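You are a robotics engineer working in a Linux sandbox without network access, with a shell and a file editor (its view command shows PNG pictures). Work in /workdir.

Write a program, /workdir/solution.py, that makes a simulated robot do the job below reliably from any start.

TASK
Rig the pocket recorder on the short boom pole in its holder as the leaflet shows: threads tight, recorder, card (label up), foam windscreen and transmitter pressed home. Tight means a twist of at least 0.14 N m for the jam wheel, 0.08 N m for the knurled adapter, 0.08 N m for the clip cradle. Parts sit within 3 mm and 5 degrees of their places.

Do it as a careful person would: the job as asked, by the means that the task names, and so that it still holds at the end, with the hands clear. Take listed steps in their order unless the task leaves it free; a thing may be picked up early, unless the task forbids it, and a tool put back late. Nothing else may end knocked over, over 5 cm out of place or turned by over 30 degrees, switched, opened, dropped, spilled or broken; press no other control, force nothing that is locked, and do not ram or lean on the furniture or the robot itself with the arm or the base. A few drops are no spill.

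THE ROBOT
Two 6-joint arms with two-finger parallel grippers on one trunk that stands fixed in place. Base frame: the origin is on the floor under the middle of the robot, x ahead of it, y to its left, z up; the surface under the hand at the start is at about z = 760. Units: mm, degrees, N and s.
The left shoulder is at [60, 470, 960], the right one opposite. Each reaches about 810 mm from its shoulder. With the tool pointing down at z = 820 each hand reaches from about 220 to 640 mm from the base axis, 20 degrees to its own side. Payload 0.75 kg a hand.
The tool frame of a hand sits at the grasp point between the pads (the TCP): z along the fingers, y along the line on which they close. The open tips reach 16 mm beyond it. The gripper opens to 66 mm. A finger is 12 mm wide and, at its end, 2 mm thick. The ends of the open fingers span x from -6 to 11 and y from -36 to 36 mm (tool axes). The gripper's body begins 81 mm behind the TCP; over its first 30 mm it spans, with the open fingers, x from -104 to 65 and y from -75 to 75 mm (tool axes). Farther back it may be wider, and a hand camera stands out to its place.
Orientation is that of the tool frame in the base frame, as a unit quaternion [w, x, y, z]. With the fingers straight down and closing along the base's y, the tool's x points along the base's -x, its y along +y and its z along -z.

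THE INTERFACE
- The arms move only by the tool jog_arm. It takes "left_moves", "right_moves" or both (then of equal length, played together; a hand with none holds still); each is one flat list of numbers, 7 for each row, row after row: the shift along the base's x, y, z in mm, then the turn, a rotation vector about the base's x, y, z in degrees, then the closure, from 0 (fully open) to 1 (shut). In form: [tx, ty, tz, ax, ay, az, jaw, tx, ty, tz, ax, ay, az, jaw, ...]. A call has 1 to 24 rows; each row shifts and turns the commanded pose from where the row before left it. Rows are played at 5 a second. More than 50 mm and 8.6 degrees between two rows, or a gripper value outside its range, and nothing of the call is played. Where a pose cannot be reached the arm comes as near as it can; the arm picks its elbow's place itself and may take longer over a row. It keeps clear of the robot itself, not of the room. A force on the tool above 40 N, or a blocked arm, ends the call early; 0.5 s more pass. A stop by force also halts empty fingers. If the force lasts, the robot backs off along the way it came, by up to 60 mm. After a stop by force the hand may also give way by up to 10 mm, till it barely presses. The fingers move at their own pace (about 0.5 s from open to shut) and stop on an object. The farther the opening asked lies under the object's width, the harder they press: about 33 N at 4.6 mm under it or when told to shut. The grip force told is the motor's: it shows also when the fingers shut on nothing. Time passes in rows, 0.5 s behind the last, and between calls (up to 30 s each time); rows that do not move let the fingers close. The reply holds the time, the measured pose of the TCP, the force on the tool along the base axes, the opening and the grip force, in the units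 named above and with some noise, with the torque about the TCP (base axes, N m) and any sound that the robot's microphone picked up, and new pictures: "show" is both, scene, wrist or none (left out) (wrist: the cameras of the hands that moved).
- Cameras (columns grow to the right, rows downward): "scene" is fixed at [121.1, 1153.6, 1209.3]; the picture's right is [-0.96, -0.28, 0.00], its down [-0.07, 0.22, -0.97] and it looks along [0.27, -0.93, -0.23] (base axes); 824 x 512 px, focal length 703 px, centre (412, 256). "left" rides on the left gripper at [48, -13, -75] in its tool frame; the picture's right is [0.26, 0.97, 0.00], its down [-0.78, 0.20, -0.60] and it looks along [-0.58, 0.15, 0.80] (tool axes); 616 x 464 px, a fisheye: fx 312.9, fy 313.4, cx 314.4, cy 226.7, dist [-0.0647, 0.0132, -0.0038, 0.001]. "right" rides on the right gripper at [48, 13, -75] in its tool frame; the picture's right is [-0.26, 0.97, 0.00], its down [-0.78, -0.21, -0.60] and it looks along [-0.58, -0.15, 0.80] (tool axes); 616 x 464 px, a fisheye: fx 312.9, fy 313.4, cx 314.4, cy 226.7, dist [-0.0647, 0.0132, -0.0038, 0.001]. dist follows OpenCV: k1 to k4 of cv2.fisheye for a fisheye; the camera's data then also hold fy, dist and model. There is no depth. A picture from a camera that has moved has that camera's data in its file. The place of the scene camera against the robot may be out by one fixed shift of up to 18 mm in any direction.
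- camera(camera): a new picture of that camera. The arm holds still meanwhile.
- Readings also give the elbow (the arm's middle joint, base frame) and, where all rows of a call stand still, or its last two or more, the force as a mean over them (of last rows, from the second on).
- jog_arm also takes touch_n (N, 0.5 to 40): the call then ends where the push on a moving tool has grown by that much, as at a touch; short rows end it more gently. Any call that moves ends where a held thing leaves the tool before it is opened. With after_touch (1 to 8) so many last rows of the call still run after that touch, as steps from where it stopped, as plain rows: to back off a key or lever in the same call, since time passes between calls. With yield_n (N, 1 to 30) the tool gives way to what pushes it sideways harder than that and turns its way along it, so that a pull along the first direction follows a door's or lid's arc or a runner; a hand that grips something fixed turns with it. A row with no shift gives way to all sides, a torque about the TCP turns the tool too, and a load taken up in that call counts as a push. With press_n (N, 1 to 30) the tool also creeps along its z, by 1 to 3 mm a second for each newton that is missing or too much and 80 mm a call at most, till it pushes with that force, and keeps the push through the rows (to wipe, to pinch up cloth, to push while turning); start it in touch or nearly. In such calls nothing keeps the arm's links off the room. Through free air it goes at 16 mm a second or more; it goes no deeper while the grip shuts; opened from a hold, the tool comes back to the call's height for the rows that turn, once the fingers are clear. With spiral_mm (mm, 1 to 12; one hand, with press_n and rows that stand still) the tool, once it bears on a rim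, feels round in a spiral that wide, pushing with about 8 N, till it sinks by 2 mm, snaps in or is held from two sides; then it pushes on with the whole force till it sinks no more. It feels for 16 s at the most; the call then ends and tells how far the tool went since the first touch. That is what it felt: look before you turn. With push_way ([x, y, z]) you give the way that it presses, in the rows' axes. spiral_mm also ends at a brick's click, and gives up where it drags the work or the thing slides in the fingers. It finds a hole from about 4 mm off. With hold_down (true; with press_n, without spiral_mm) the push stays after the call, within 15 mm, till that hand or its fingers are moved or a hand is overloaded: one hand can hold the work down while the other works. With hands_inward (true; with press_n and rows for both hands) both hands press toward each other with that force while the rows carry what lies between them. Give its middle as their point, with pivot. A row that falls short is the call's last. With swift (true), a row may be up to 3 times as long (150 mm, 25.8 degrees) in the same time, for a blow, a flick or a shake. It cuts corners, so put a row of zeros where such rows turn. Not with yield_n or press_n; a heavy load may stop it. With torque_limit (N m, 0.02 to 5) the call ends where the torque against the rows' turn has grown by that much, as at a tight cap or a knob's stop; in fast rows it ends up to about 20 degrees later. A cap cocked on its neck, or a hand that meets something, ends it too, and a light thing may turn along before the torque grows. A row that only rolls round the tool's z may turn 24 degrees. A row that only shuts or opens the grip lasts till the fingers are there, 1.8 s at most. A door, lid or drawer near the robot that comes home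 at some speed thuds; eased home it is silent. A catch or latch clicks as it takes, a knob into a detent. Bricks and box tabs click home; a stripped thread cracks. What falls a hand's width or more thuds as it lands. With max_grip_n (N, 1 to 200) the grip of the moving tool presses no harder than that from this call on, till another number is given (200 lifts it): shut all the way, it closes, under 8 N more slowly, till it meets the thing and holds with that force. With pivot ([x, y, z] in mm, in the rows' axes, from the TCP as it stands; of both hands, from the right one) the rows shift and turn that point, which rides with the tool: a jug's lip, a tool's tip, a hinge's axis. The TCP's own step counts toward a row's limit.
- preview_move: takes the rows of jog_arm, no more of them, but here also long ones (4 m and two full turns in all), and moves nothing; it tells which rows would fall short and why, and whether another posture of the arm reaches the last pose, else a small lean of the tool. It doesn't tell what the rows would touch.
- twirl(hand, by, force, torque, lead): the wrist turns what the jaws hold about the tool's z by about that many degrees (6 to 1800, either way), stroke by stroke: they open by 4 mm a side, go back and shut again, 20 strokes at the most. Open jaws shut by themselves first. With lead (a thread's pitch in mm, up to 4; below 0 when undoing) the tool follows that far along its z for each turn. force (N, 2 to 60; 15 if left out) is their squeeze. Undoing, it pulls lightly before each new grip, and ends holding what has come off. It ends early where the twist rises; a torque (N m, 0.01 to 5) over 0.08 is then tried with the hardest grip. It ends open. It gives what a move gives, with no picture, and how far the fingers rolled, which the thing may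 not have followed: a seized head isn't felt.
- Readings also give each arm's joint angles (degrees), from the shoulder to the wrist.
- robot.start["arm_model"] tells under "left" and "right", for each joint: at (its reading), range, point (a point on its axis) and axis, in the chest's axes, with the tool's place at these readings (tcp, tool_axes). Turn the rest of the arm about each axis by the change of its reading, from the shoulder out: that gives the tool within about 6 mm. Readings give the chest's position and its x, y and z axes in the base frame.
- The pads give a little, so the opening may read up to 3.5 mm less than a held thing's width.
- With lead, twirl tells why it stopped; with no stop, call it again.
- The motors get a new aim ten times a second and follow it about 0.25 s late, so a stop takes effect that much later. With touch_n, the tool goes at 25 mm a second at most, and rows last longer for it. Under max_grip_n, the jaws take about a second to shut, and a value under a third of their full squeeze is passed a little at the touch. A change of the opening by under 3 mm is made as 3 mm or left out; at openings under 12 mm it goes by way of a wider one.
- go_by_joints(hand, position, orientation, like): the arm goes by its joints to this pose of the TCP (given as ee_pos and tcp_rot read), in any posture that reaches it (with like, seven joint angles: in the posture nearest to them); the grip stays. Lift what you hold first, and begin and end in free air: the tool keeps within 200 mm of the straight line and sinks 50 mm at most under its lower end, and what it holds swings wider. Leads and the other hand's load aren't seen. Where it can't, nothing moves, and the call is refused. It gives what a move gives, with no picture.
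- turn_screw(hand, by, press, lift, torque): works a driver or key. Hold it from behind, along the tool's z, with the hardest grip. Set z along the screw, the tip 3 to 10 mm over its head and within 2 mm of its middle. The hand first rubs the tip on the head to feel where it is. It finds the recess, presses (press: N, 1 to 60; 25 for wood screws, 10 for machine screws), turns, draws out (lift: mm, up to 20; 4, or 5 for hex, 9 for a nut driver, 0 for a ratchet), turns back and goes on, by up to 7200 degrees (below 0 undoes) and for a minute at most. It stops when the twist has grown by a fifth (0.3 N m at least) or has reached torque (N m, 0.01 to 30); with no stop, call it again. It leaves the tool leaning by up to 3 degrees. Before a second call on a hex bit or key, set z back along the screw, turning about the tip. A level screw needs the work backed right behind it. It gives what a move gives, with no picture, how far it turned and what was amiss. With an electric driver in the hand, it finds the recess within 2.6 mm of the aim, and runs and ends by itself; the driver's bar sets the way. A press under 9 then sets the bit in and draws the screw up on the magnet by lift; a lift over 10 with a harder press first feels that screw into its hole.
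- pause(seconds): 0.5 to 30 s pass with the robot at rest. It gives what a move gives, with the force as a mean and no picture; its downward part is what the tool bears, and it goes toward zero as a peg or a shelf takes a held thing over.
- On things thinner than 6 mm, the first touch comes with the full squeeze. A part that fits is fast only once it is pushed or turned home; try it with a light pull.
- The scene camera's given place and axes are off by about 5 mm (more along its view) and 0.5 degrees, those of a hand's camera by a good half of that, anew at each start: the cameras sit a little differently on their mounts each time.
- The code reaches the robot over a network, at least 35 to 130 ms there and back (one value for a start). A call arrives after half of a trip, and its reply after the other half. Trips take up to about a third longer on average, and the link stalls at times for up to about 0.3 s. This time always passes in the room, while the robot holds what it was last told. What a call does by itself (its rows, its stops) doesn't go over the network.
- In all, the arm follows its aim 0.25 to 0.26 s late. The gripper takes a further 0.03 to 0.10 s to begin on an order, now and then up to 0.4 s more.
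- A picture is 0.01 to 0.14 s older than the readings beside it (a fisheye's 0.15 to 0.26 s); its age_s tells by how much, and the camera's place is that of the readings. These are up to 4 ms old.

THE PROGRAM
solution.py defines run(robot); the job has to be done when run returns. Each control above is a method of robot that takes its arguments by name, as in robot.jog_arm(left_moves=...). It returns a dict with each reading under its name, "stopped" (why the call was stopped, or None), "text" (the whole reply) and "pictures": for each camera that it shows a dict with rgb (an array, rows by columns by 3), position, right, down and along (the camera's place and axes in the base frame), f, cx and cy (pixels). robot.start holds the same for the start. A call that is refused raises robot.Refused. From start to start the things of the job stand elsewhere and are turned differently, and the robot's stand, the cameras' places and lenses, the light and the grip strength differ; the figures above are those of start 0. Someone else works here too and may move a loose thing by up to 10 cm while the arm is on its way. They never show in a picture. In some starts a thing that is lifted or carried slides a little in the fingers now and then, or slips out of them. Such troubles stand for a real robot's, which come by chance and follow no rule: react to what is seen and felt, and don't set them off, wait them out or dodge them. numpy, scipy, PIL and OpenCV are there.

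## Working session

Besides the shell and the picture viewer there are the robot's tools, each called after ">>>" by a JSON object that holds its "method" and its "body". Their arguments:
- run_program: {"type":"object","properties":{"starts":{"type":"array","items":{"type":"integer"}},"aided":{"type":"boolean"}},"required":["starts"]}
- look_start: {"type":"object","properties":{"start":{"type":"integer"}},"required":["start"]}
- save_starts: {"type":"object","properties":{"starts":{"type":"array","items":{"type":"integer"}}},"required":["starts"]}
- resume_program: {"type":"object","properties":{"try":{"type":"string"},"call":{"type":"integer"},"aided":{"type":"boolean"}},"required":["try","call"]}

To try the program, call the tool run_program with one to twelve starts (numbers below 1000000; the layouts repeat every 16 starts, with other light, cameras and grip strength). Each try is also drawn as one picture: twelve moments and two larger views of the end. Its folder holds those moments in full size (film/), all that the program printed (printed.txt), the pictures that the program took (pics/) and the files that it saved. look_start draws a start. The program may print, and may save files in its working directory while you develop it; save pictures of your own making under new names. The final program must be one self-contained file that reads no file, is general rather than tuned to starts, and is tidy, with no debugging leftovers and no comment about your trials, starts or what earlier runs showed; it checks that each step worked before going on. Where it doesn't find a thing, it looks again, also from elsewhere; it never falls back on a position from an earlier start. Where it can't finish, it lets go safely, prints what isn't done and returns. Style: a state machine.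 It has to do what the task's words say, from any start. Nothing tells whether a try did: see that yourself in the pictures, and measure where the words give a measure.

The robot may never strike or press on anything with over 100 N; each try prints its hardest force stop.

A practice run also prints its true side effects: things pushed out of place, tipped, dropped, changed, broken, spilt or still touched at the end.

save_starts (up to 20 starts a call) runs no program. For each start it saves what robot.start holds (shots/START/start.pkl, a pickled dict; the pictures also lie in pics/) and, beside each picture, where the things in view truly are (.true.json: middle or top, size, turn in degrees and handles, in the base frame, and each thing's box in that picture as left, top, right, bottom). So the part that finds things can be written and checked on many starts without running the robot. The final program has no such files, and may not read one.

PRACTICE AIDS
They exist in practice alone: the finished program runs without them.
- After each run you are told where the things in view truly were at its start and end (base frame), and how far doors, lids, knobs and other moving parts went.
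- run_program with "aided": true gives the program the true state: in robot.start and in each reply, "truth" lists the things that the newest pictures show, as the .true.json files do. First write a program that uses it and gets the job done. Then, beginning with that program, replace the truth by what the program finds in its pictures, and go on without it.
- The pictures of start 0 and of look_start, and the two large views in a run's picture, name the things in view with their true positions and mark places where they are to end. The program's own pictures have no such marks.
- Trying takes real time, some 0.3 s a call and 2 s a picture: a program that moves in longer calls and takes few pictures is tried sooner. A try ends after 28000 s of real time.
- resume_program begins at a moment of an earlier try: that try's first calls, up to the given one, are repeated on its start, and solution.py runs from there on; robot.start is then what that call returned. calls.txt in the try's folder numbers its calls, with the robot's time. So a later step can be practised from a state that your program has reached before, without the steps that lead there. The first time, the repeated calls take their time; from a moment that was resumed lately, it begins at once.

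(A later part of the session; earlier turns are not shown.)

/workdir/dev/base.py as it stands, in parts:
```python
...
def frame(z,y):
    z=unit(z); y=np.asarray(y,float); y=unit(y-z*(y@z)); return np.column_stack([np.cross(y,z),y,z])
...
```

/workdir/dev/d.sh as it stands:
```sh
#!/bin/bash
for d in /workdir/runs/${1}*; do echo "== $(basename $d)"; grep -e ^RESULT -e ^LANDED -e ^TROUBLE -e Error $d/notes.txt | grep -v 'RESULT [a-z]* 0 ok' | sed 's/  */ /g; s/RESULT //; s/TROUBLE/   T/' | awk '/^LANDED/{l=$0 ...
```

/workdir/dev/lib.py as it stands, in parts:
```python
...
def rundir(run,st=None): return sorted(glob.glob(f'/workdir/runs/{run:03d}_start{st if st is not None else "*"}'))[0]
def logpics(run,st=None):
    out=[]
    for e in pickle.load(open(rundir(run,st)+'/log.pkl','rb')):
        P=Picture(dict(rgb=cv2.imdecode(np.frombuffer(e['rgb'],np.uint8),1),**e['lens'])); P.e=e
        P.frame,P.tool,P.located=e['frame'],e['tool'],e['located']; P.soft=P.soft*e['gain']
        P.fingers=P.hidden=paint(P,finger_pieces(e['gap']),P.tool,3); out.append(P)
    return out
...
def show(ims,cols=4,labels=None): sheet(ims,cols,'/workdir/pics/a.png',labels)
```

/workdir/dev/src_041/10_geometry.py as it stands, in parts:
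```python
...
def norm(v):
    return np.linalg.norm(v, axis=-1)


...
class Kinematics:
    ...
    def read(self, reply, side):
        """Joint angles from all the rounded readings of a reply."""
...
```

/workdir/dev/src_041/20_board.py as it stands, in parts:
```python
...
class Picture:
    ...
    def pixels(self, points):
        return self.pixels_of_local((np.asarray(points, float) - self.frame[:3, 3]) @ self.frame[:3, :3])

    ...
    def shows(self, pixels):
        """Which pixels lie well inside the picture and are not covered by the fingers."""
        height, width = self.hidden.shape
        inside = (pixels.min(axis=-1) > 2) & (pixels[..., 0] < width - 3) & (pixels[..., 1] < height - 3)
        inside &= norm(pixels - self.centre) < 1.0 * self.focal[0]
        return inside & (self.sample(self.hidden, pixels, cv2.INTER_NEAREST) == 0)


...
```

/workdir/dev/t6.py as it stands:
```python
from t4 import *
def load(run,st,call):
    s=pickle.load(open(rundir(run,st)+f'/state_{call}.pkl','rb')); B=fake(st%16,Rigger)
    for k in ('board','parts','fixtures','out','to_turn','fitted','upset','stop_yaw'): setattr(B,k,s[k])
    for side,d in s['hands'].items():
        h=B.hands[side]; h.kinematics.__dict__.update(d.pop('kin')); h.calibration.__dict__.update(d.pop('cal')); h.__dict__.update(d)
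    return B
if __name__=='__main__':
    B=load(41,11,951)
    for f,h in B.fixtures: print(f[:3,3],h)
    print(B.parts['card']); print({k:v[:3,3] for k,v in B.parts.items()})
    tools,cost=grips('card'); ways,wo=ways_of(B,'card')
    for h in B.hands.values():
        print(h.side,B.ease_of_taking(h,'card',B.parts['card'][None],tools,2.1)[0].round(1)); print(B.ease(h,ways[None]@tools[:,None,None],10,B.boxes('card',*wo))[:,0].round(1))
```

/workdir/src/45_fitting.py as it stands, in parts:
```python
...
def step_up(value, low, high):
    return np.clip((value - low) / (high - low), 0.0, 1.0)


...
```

>>> {"method": "run_program", "body": {"starts": [1,3,11], "aided": true}}

```text
start 1: the program ran to its end; ended at 6673 s after 2635 calls; force stops 0; side effects: none; picture: runs/042_start1/film.png
truly, at the start (base frame, mm): jam wheel middle [395.0, -178.0, 776.0], turned 3.0 degrees; knurled adapter middle [371.0, 249.0, 780.0], turned 47.0 degrees; clip cradle middle [382.0, 147.0, 791.0], turned 16.0 degrees; pocket recorder middle [455.0, -500.0, 786.0], turned 75.0 degrees; recorder card middle [338.0, -380.0, 789.0], turned -90.0 degrees; foam windscreen middle [488.0, -400.0, 792.0], turned -90.0 degrees; plug-in transmitter middle [325.0, -260.0, 779.0], turned -90.0 degrees; short boom pole middle [488.0, 58.0, 821.0], turned -180.0 degrees; work board middle [413.0, -100.0, 773.0], turned -90.0 degrees; fur windscreen middle [633.0, -142.0, 812.0], turned 12.0 degrees; leaflet middle [687.0, 222.0, 893.0], turned -88.0 degrees
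truly, at the end (base frame, mm): jam wheel middle [384.0, -128.0, 776.0], turned -18.0 degrees; knurled adapter middle [378.0, -93.0, 780.0], turned -94.0 degrees; clip cradle middle [492.0, -150.0, 803.0], turned -177.0 degrees; pocket recorder middle [579.0, -392.0, 783.0], turned 134.0 degrees; recorder card middle [338.0, -380.0, 789.0], turned -90.0 degrees; foam windscreen middle [555.0, -331.0, 792.0], turned 84.0 degrees; plug-in transmitter middle [433.0, -123.0, 790.0], turned 46.0 degrees; rail clamp middle [620.0, -630.0, 798.0], slid to -0.0 (shut -35.0, open 135.0); red wing screw middle [620.0, -687.0, 796.0], turned to 0.0 degrees (shut 0.0, open 120.0); clapperboard middle [666.0, 608.0, 770.0], turned -81.0 degrees
truly, parts that move: rail clamp slides from -35 (shut) to 135 (open) mm: -0 at the start, -0 to -0 on the way, -0 at the end; lock wheel turns from 0 (shut) to 180 (open) degrees: 0 at the start, 0 to 0 on the way, 0 at the end; cable tie strap turns from 0 (shut) to 80 (open) degrees: -0 at the start, -0 to -0 on the way, -0 at the end; small lock collar turns from 0 (shut) to 120 (open) degrees: 0 at the start, 0 to 0 on the way, 0 at the end; red wing screw turns from 0 (shut) to 120 (open) degrees: 0 at the start, 0 to 0 on the way, 0 at the end; level rocker turns from 0 (shut) to 8 (open) degrees: -0 at the start, -0 to -0 on the way, -0 at the end; record key slides from 0 (shut) to 1 (open) mm: -0 at the start, -0 to -0 on the way, -0 at the end; card flap turns from 0 (shut) to 140 (open) degrees: 0.9 at the start, 0.9 to 0.9 on the way, 0.9 at the end

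start 3: the program ran to its end; ended at 5498 s after 2493 calls; force stops 0; side effects: none; picture: runs/042_start3/film.png
truly, at the start (base frame, mm): jam wheel middle [368.0, -124.0, 776.0], turned 106.0 degrees; knurled adapter middle [397.0, -190.0, 780.0], turned 5.0 degrees; clip cradle middle [360.0, 206.0, 791.0], turned -140.0 degrees; pocket recorder middle [391.0, -541.0, 786.0], turned 76.0 degrees; recorder card middle [338.0, -430.0, 789.0], turned -90.0 degrees; foam windscreen middle [488.0, -450.0, 792.0], turned -90.0 degrees; plug-in transmitter middle [325.0, -310.0, 779.0], turned -90.0 degrees; short boom pole middle [488.0, 8.0, 821.0], turned -180.0 degrees; work board middle [413.0, -150.0, 773.0], turned -90.0 degrees; fur windscreen middle [657.0, -197.0, 812.0], turned 14.0 degrees
truly, at the end (base frame, mm): jam wheel middle [599.0, -158.0, 765.0], turned 136.0 degrees; knurled adapter middle [391.0, 404.0, 769.0], turned -80.0 degrees; clip cradle middle [445.0, -127.0, 800.0], turned -167.0 degrees; pocket recorder middle [443.0, -304.0, 786.0], turned -22.0 degrees; recorder card middle [338.0, -430.0, 789.0], turned -90.0 degrees; foam windscreen middle [493.0, -334.0, 792.0], turned -155.0 degrees; plug-in transmitter middle [307.0, 55.0, 779.0], turned -149.0 degrees; rail clamp middle [620.0, -680.0, 798.0], slid to -0.0 (shut -35.0, open 135.0); clapperboard middle [663.0, 554.0, 770.0], turned -79.0 degrees
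truly, parts that move: clapper stick turns from 0 (shut) to 45 (open) degrees: 0 at the start, 0 to 0 on the way, 0 at the end; rail clamp slides from -35 (shut) to 135 (open) mm: -0 at the start, -0 to -0 on the way, -0 at the end; big lock collar turns from 0 (shut) to 120 (open) degrees: 0 at the start, 0 to 0 on the way, 0 at the end; small lock collar turns from 0 (shut) to 120 (open) degrees: 0 at the start, 0 to 0 on the way, 0 at the end; cable tie strap turns from 0 (shut) to 80 (open) degrees: -0 at the start, -0 to -0 on the way, -0 at the end; lock wheel turns from 0 (shut) to 180 (open) degrees: 0 at the start, 0 to 0 on the way, 0 at the end; level rocker turns from 0 (shut) to 8 (open) degrees: -0 at the start, -0 to -0 on the way, -0 at the end; desk stand column slides from 0 (shut) to 65 (open) mm: -0 at the start, -0 to -0 on the way, -0 at the end

start 11: the program ran to its end; ended at 4726 s after 1964 calls; force stops 1, the hardest at 40 N; side effects: none; picture: runs/042_start11/film.png
truly, at the start (base frame, mm): jam wheel middle [293.0, -74.0, 776.0], turned -134.0 degrees; knurled adapter middle [325.0, -160.0, 780.0], turned -6.0 degrees; clip cradle middle [284.0, 64.0, 790.0], turned -56.0 degrees; pocket recorder middle [380.0, -334.0, 786.0], turned -177.0 degrees; recorder card middle [288.0, -480.0, 789.0], turned -90.0 degrees; foam windscreen middle [438.0, -500.0, 792.0], turned -90.0 degrees; plug-in transmitter middle [275.0, -360.0, 779.0], turned -90.0 degrees; short boom pole middle [438.0, -43.0, 821.0], turned 180.0 degrees; work board middle [363.0, -200.0, 773.0], turned -90.0 degrees; fur windscreen middle [572.0, -275.0, 812.0], turned 12.0 degrees; card flap middle [674.0, -317.0, 836.0], turned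 to 0.9 degrees (shut 0.0, open 140.0); record key middle [669.0, -329.0, 821.0], slid to -0.0 (shut 0.0, open 1.0); leaflet middle [623.0, 90.0, 893.0], turned -88.0 degrees; audio recorder middle [661.0, -306.0, 801.0], turned 12.0 degrees; play key middle [668.0, -329.0, 801.0], slid to -0.0 (shut 0.0, open 1.0); stop key middle [667.0, -329.0, 781.0], slid to -0.0 (shut 0.0, open 1.0)
truly, at the end (base frame, mm): jam wheel middle [327.0, -224.0, 776.0], turned -50.0 degrees; knurled adapter middle [359.0, -230.0, 780.0], turned 155.0 degrees; clip cradle middle [388.0, -186.0, 792.0], turned 40.0 degrees; pocket recorder middle [428.0, -280.0, 793.0], turned -177.0 degrees; recorder card middle [288.0, -480.0, 789.0], turned -90.0 degrees; foam windscreen middle [522.0, -419.0, 788.0], turned -117.0 degrees; plug-in transmitter middle [261.0, -88.0, 779.0], turned -143.0 degrees; rail clamp middle [570.0, -730.0, 798.0], slid to -0.0 (shut -35.0, open 135.0); clapperboard middle [600.0, 476.0, 770.0], turned -81.0 degrees; red wing screw middle [570.0, -787.0, 796.0], turned to 0.0 degrees (shut 0.0, open 120.0); fur windscreen middle [572.0, -275.0, 812.0], turned 12.0 degrees; work board middle [363.0, -200.0, 773.0], turned -90.0 degrees
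truly, parts that move: card flap turns from 0 (shut) to 140 (open) degrees: 0.9 at the start, 0.9 to 0.9 on the way, 0.9 at the end; record key slides from 0 (shut) to 1 (open) mm: -0 at the start, -0 to -0 on the way, -0 at the end; play key slides from 0 (shut) to 1 (open) mm: -0 at the start, -0 to -0 on the way, -0 at the end; stop key slides from 0 (shut) to 1 (open) mm: -0 at the start, -0 to -0 on the way, -0 at the end; rail clamp slides from -35 (shut) to 135 (open) mm: -0 at the start, -0 to -0 on the way, -0 at the end; red wing screw turns from 0 (shut) to 120 (open) degrees: 0 at the start, 0 to 0 on the way, 0 at the end; clapper stick turns from 0 (shut) to 45 (open) degrees: 0 at the start, 0 to 0 on the way, 0 at the end; big lock collar turns from 0 (shut) to 120 (open) degrees: 0 at the start, 0 to 0 on the way, 0 at the end
on the way to a view: the right arm was stopped: stopped in row 11 (right hand): the force on the tool passed its limit at 40 N (the readings are from after the stop); the commanded pose is now the measured one
```

```bash
cd /workdir/dev; ./d.sh 042
```

```text
== 042_start1
wheel 1 ok 20   <- [-11. -65. 5.] 1.0 0
wheel 2 ok 45   <- [ -1. -29. 10.] -159.0 167
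   T 205 adapter no grip reaches the adapter 
   T 218 adapter no grip reaches the adapter 
   T 231 adapter no grip reaches the adapter 
   T 244 adapter no grip reaches the adapter 
adapter 1 FAILED 52   <- [-35. 7. 9.] -94.0 90
   T 495 cradle the cradle was not found 
cradle 1 ok 355   <- [ 17. -37. 17.] 81.0 172
   T 922 cradle the cradle was not found 
   T 1148 cradle the cradle was not found 
   T 1377 cradle the cradle was not found 
   T 1637 cradle the cradle was not found 
cradle 2 FAILED 979   <- [ 79. -48. 33.] -177.0 39
   T 1801 recorder no grip reaches the recorder 
   T 1816 recorder no grip reaches the recorder 
   T 2000 recorder the recorder was not found 
   T 2208 recorder the recorder was not found 
recorder 1 FAILED 546   <- [ 137. -292. 32.] 120.0 32
   T 2394 foam no grip reaches the foam 
   T 2422 foam no grip reaches the foam 
   T 2451 foam no grip reaches the foam 
   T 2482 foam no grip reaches the foam 
foam 1 FAILED 136   <- [ 142. -231. 21.] 84.0 90
transmitter 1 ok 21   <- [-15. -82. 8.] -121.0 90
   T 2572 transmitter no grip reaches the transmitter 
   T 2591 transmitter no grip reaches the transmitter 
   T 2610 transmitter no grip reaches the transmitter 
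   T 2630 transmitter no grip reaches the transmitter 
transmitter 2 FAILED 98   <- [ 20. -23. 19.] 46.0 108
== 042_start11
wheel 1 ok 41   <- [ 9. -17. 12.] 57.0 162
wheel 2 ok 40   <- [-7. 3. 5.] -154.0 0
   T 213 adapter no grip reaches the adapter 
   T 226 adapter no grip reaches the adapter 
   T 239 adapter no grip reaches the adapter 
   T 254 adapter no grip reaches the adapter 
adapter 1 FAILED 74   <- [ -2. -31. 9.] -9.0 91
   T 524 cradle the cradle was not found 
   T 770 cradle the cradle was not found 
   T 982 cradle the cradle was not found 
   T 1199 cradle the cradle was not found 
cradle 1 FAILED 922   <- [25. 13. 21.] 39.0 165
recorder 1 ok 89   <- [-35. -57. 25.] 31.0 165
   T 1386 recorder no grip reaches the recorder 
   T 1512 recorder no grip reaches the recorder 
   T 1526 recorder no grip reaches the recorder 
   T 1540 recorder no grip reaches the recorder 
recorder 2 FAILED 222   <- [ 72. -36. 76.] 177.0 60
   T 1644 foam no grip reaches the foam 
   T 1675 foam no grip reaches the foam 
   T 1709 foam no grip reaches the foam 
   T 1742 foam no grip reaches the foam 
foam 1 FAILED 151   <- [ 159. -219. 17.] -117.0 70
transmitter 1 ok 80   <- [-117. 64. 8.] 95.0 90
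transmitter 2 ok 96   <- [ 72. -206. 10.] -2.0 90
== 042_start3
   T 264 wheel the wheel was not found 
   T 468 wheel the wheel was not found 
   T 654 wheel the wheel was not found 
   T 894 wheel the wheel was not found 
wheel 1 FAILED 838   <- [186. -8. -6.] 136.0 0
adapter 1 ok 48   <- [-16. -13. 9.] -134.0 90
   T 1007 adapter no grip reaches the adapter 
   T 1021 adapter no grip reaches the adapter 
   T 1035 adapter no grip reaches the adapter 
   T 1061 adapter the adapter has slid in the fingers 
adapter 2 FAILED 97   <- [39. 4. 20.] -34.0 132
   T 1351 cradle the cradle was not found 
   T 1531 cradle the cradle was not found 
   T 1741 cradle the cradle was not found 
   T 1966 cradle the cradle was not found 
cradle 1 FAILED 842   <- [33. 23. 29.] -164.0 46
recorder 1 ok 175   <- [-52. -45. 15.] 53.0 180
recorder 2 ok 53   <- [-62. -17. 26.] -11.0 90
   T 2288 foam no grip reaches the foam 
   T 2309 foam no grip reaches the foam 
   T 2327 foam no grip reaches the foam 
   T 2345 foam no grip reaches the foam 
foam 1 FAILED 83   <- [ 80. -184. 21.] -155.0 90
transmitter 1 ok 21   <- [ -36. -100. 8.] -104.0 90
transmitter 2 ok 81   <- [-66. 152. 8.] -106.0 90
```

```bash
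cd /workdir/dev; cat > t9.py <<'E'
from t6 import *
import re
def cases(run,st):
    txt=open(rundir(run,st)+'/notes.txt').read().split('\n'); out=[]
    for i,l in enumerate(txt):
        if l.startswith('LANDED'):
            j=i
            while not txt[j].startswith('DROP'): j-=1
            k=i
            while not txt[k].startswith('CHECKPOINT'): k+=1
            r=k
            while not txt[r].startswith('RESULT'): r+=1
            v=[float(x) for x in re.findall(r'-?\d+\.?\d*',l)]
            out.append(dict(st=st,run=run,name=txt[j].split()[1],drop=txt[j],call=int(txt[k].split()[1]),at=np.array(v[:3]),yaw=v[3],tilt=v[4],ok='ok' in txt[r]))
    return out
if __name__=='__main__':
    ims=[];lab=[]
    for st in (1,11,3):
        L=logpics(42,st)
        for c in cases(42,st):
            if c['ok'] and c['name']!='cradle': continue
            Ps=[P for P in L if c['call']<P.e['call']<c['call']+45 and P.shows(P.pixels([c['at']]))[0]]
            if not Ps: print('none',c); continue
            P=min(Ps,key=lambda P:norm(P.frame[:3,3]-c['at'])+0.3*norm(P.pixels([c['at']])[0]-(308,150)))
            p=P.pixels([c['at']])[0]; d=norm(P.frame[:3,3]-c['at']); z=400/(313*170/d); o=p-200/z
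            ims.append(cv2.warpAffine(P.rgb,np.array([[1/z,0,o[0]],[0,1/z,o[1]]]),(400,400),flags=cv2.INTER_CUBIC|cv2.WARP_INVERSE_MAP)); lab.append(f"{st} {c['name']} {c['call']}"); print(lab[-1],c['drop'])
    show(ims,5,lab)
E
python t9.py
```

```text
bash: 11085 Killed                     python t9.py
```

View /workdir/pics/a.png

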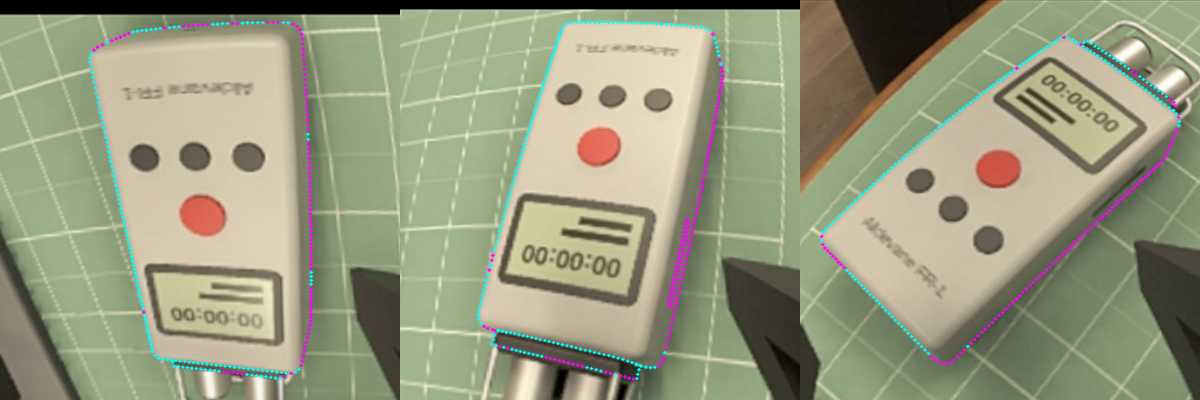

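```bash
cd /workdir/dev; python - <<'E'
s=open('lib.py').read()
s=s.replace("def logpics(run,st=None):\n    out=[]\n    for e in pickle.load(open(rundir(run,st)+'/log.pkl','rb')):\n","_LOG={}\ndef logpics(run,st=None,lo=0,hi=1e9):\n    out=[]\n    if (run,st) not in _LOG: _LOG.clear(); _LOG[run,st]=pickle.load(open(rundir(run,st)+'/log.pkl','rb'))\n    for e in _LOG[run,st]:\n        if not lo<=e['call']<=hi: continue\n")
open('lib.py','w').write(s)
s=open('t9.py').read()
s=s.replace("        L=logpics(42,st)\n","").replace("for P in L if c['call']<P.e['call']<c['call']+45 and","for P in logpics(42,st,c['call'],c['call']+45) if")
open('t9.py','w').write(s)
E
python t9.py; df -h /workdir | tail -1; du -sh /workdir/runs; free -m | head -2
```

```text
1 adapter 196 DROP adapter [-38.3  41.6  55.6] [0.3 0.7 0.6]
1 cradle 300 DROP cradle [ 65.6 -21.4 164.9] [0. 0. 1.]
1 cradle 662 DROP cradle [ 70.  -58.2 122.3] [-0.   0.1  1. ]
1 recorder 1666 DROP recorder [  92.  -293.4  145.6] [0. 0. 1.]
1 foam 2350 DROP foam [  45.8 -178.9  108.1] [0.1 1.  0.2]
1 transmitter 2536 DROP transmitter [ 55.8 -10.9 148.6] [-0.   1.  -0.1]
11 adapter 184 DROP adapter [ 36.1  22.2 120.6] [0.7 0.5 0.5]
11 cradle 281 DROP cradle [ 64.7  43.9 126. ] [-0.1 -0.   1. ]
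11 recorder 1322 DROP recorder [ 75.8  -8.8 172.5] [0. 0. 1.]
11 foam 1595 DROP foam [  61.4 -175.5  107.6] [ 0.   1.  -0.1]
3 wheel 60 DROP wheel [ 78.8  -1.1 133.6] [ 0. -0.  1.]
3 adapter 978 DROP adapter [ 68.9   0.6 149.4] [0. 0. 1.]
3 cradle 1128 DROP cradle [ 42.4  39.2 115.6] [-0.   0.1  1. ]
3 foam 2266 DROP foam [  66.5 -162.3  128.4] [-0.   1.  -0.1]
/dev/vda        252G  7.7G   74G  10% /
6.1G	/workdir/runs
               total        used        free      shared  buff/cache   available
Mem:            3984         345        2763          13        1108        3639
```

View /workdir/pics/a.png

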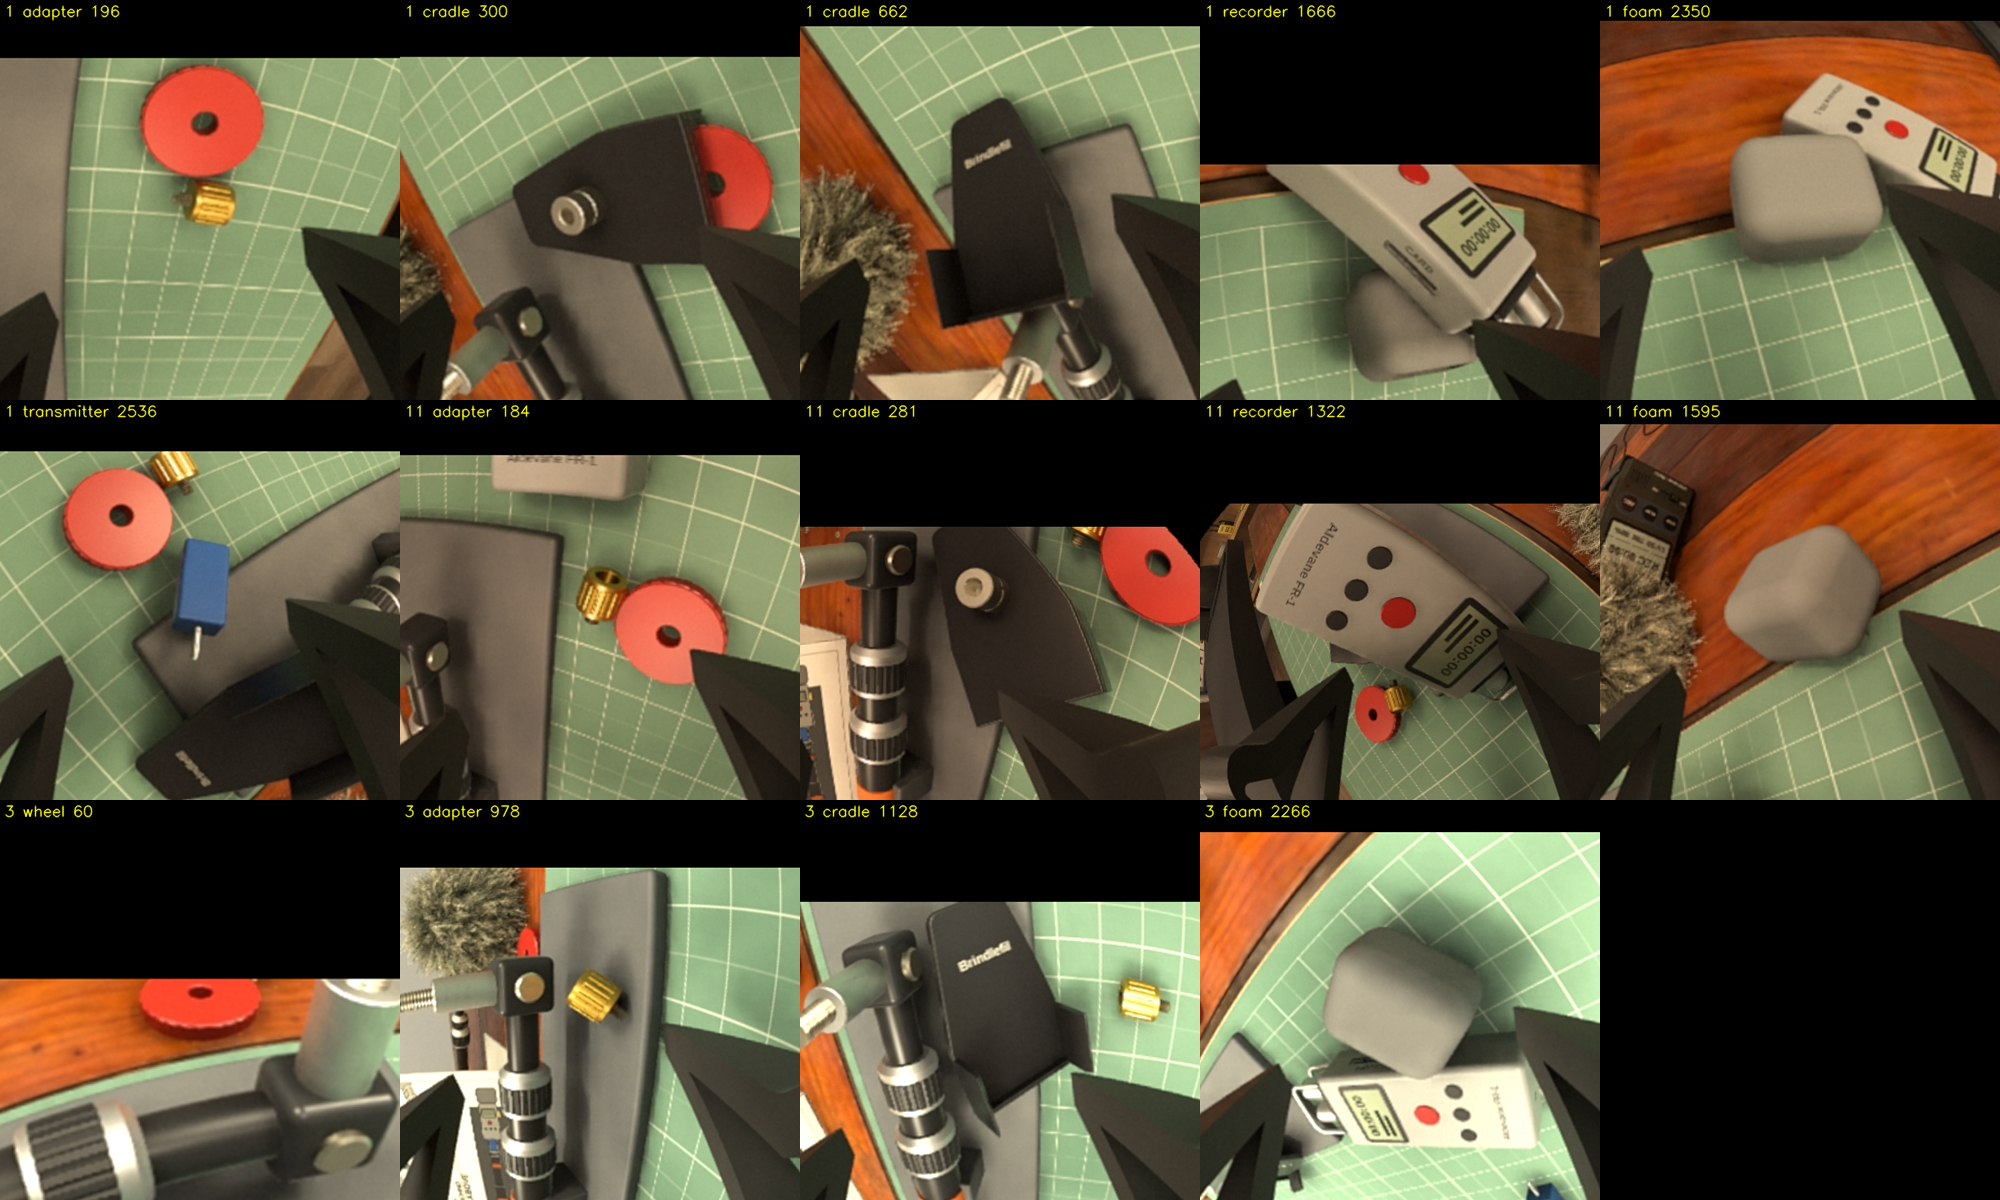

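```bash
cd /workdir/dev; cat > t10.py <<'E'
from t9 import *
ims=[]
def black(c): return 1-step_up(np.log(c.max(axis=-1)+4),4.0,4.5)
for st,call in ((1,300),(1,662),(11,281),(3,1128)):
    Ps=logpics(42,st,call,call+20)
    for P in Ps[1:5:3]:
        ims+= [P.soft.clip(0,255).astype(np.uint8),(np.dstack([black(P.soft)]*3)*255).astype(np.uint8)]
ims=[cv2.resize(i,None,fx=.7,fy=.7,interpolation=cv2.INTER_AREA) for i in ims]
show(ims,4)
E
python t10.py; sed -n 1,75p ../src/20_board.py
```

```text
# ----------------------------------------------------------------------------------------------------------------------
# Pictures, and the board as a measuring target
# ----------------------------------------------------------------------------------------------------------------------
BOARD_LEVEL = 771.0
BOARD_GREEN = np.array([140.0, 180.0, 148.0])
BOARD_HALF = np.array([145.0, 400.0])
GRID_PITCH = np.array([19.814, 20.0])
GRID_LINES = [GRID_PITCH[0] * np.arange(-6.5, 7.0),
              GRID_PITCH[1] * np.arange(-19.0, 20.0) + np.resize([0.16, -0.31, 0.0, 0.31, -0.16], 39)]


class Picture:
    """A picture with its lens; `frame` is the camera's pose over the board once that is known."""

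    def __init__(self, data):
        self.rgb = np.asarray(data["rgb"])
        self.soft = cv2.GaussianBlur(self.rgb.astype(np.float32), (0, 0), 0.8) + 2.0
        self.focal = np.array([data["f"], data.get("fy", data["f"])], float)
        self.centre = np.array([data["cx"], data["cy"]], float)
        self.dist = np.array(data["dist"], float) if "dist" in data else None
        self.frame = np.eye(4)
        self.located = False
        self.hidden = np.zeros(self.rgb.shape[:2], np.uint8)

    def bulge(self, angle):
        square = angle * angle
        return 1 + square * (self.dist[0] + square * (self.dist[1] + square * (self.dist[2] + square * self.dist[3])))

    def pixels_of_local(self, points):
        if self.dist is None:
            return points[..., :2] / np.maximum(points[..., 2:], 1.0) * self.focal + self.centre
        radius = norm(points[..., :2]) + 1e-9
        angle = np.minimum(np.arctan2(radius, points[..., 2]), 1.6)
        return points[..., :2] * (angle * self.bulge(angle) / radius)[..., None] * self.focal + self.centre

    def pixels(self, points):
        return self.pixels_of_local((np.asarray(points, float) - self.frame[:3, 3]) @ self.frame[:3, :3])

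    def local_rays(self, pixels):
        offset = (np.asarray(pixels, float) - self.centre) / self.focal
        if self.dist is None:
            return unit(np.concatenate([offset, np.ones_like(offset[..., :1])], axis=-1))
        radius = norm(offset) + 1e-9
        angle = radius
        for _ in range(6):
            angle = radius / self.bulge(angle)
        return np.concatenate([offset * (np.sin(angle) / radius)[..., None], np.cos(angle)[..., None]], axis=-1)

    def rays(self, pixels):
        return self.local_rays(pixels) @ self.frame[:3, :3].T

    def on_level(self, pixels, height):
        rays = self.rays(pixels)
        return self.frame[:3, 3] + rays * ((height - self.frame[2, 3]) / np.minimum(rays[..., 2:], -1e-3))

    def sample(self, image, pixels, how=cv2.INTER_LINEAR):
        pixels = np.asarray(pixels, np.float32)
        rows = pixels.reshape(pixels.shape[0], -1, 2)
        out = cv2.remap(image, rows[..., 0], rows[..., 1], how, borderMode=cv2.BORDER_REPLICATE)
        return out.reshape(pixels.shape[:-1] + image.shape[2:])

    def shows(self, pixels):
        """Which pixels lie well inside the picture and are not covered by the fingers."""
        height, width = self.hidden.shape
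        inside = (pixels.min(axis=-1) > 2) & (pixels[..., 0] < width - 3) & (pixels[..., 1] < height - 3)
        inside &= norm(pixels - self.centre) < 1.0 * self.focal[0]
        return inside & (self.sample(self.hidden, pixels, cv2.INTER_NEAREST) == 0)


def is_green(colour):
    red, green, blue = np.moveaxis(colour, -1, 0)
    return (green > 1.06 * red) & (green > 1.06 * blue) & (green > 55) & (blue > 0.45 * green)


def is_wood(colour):
```

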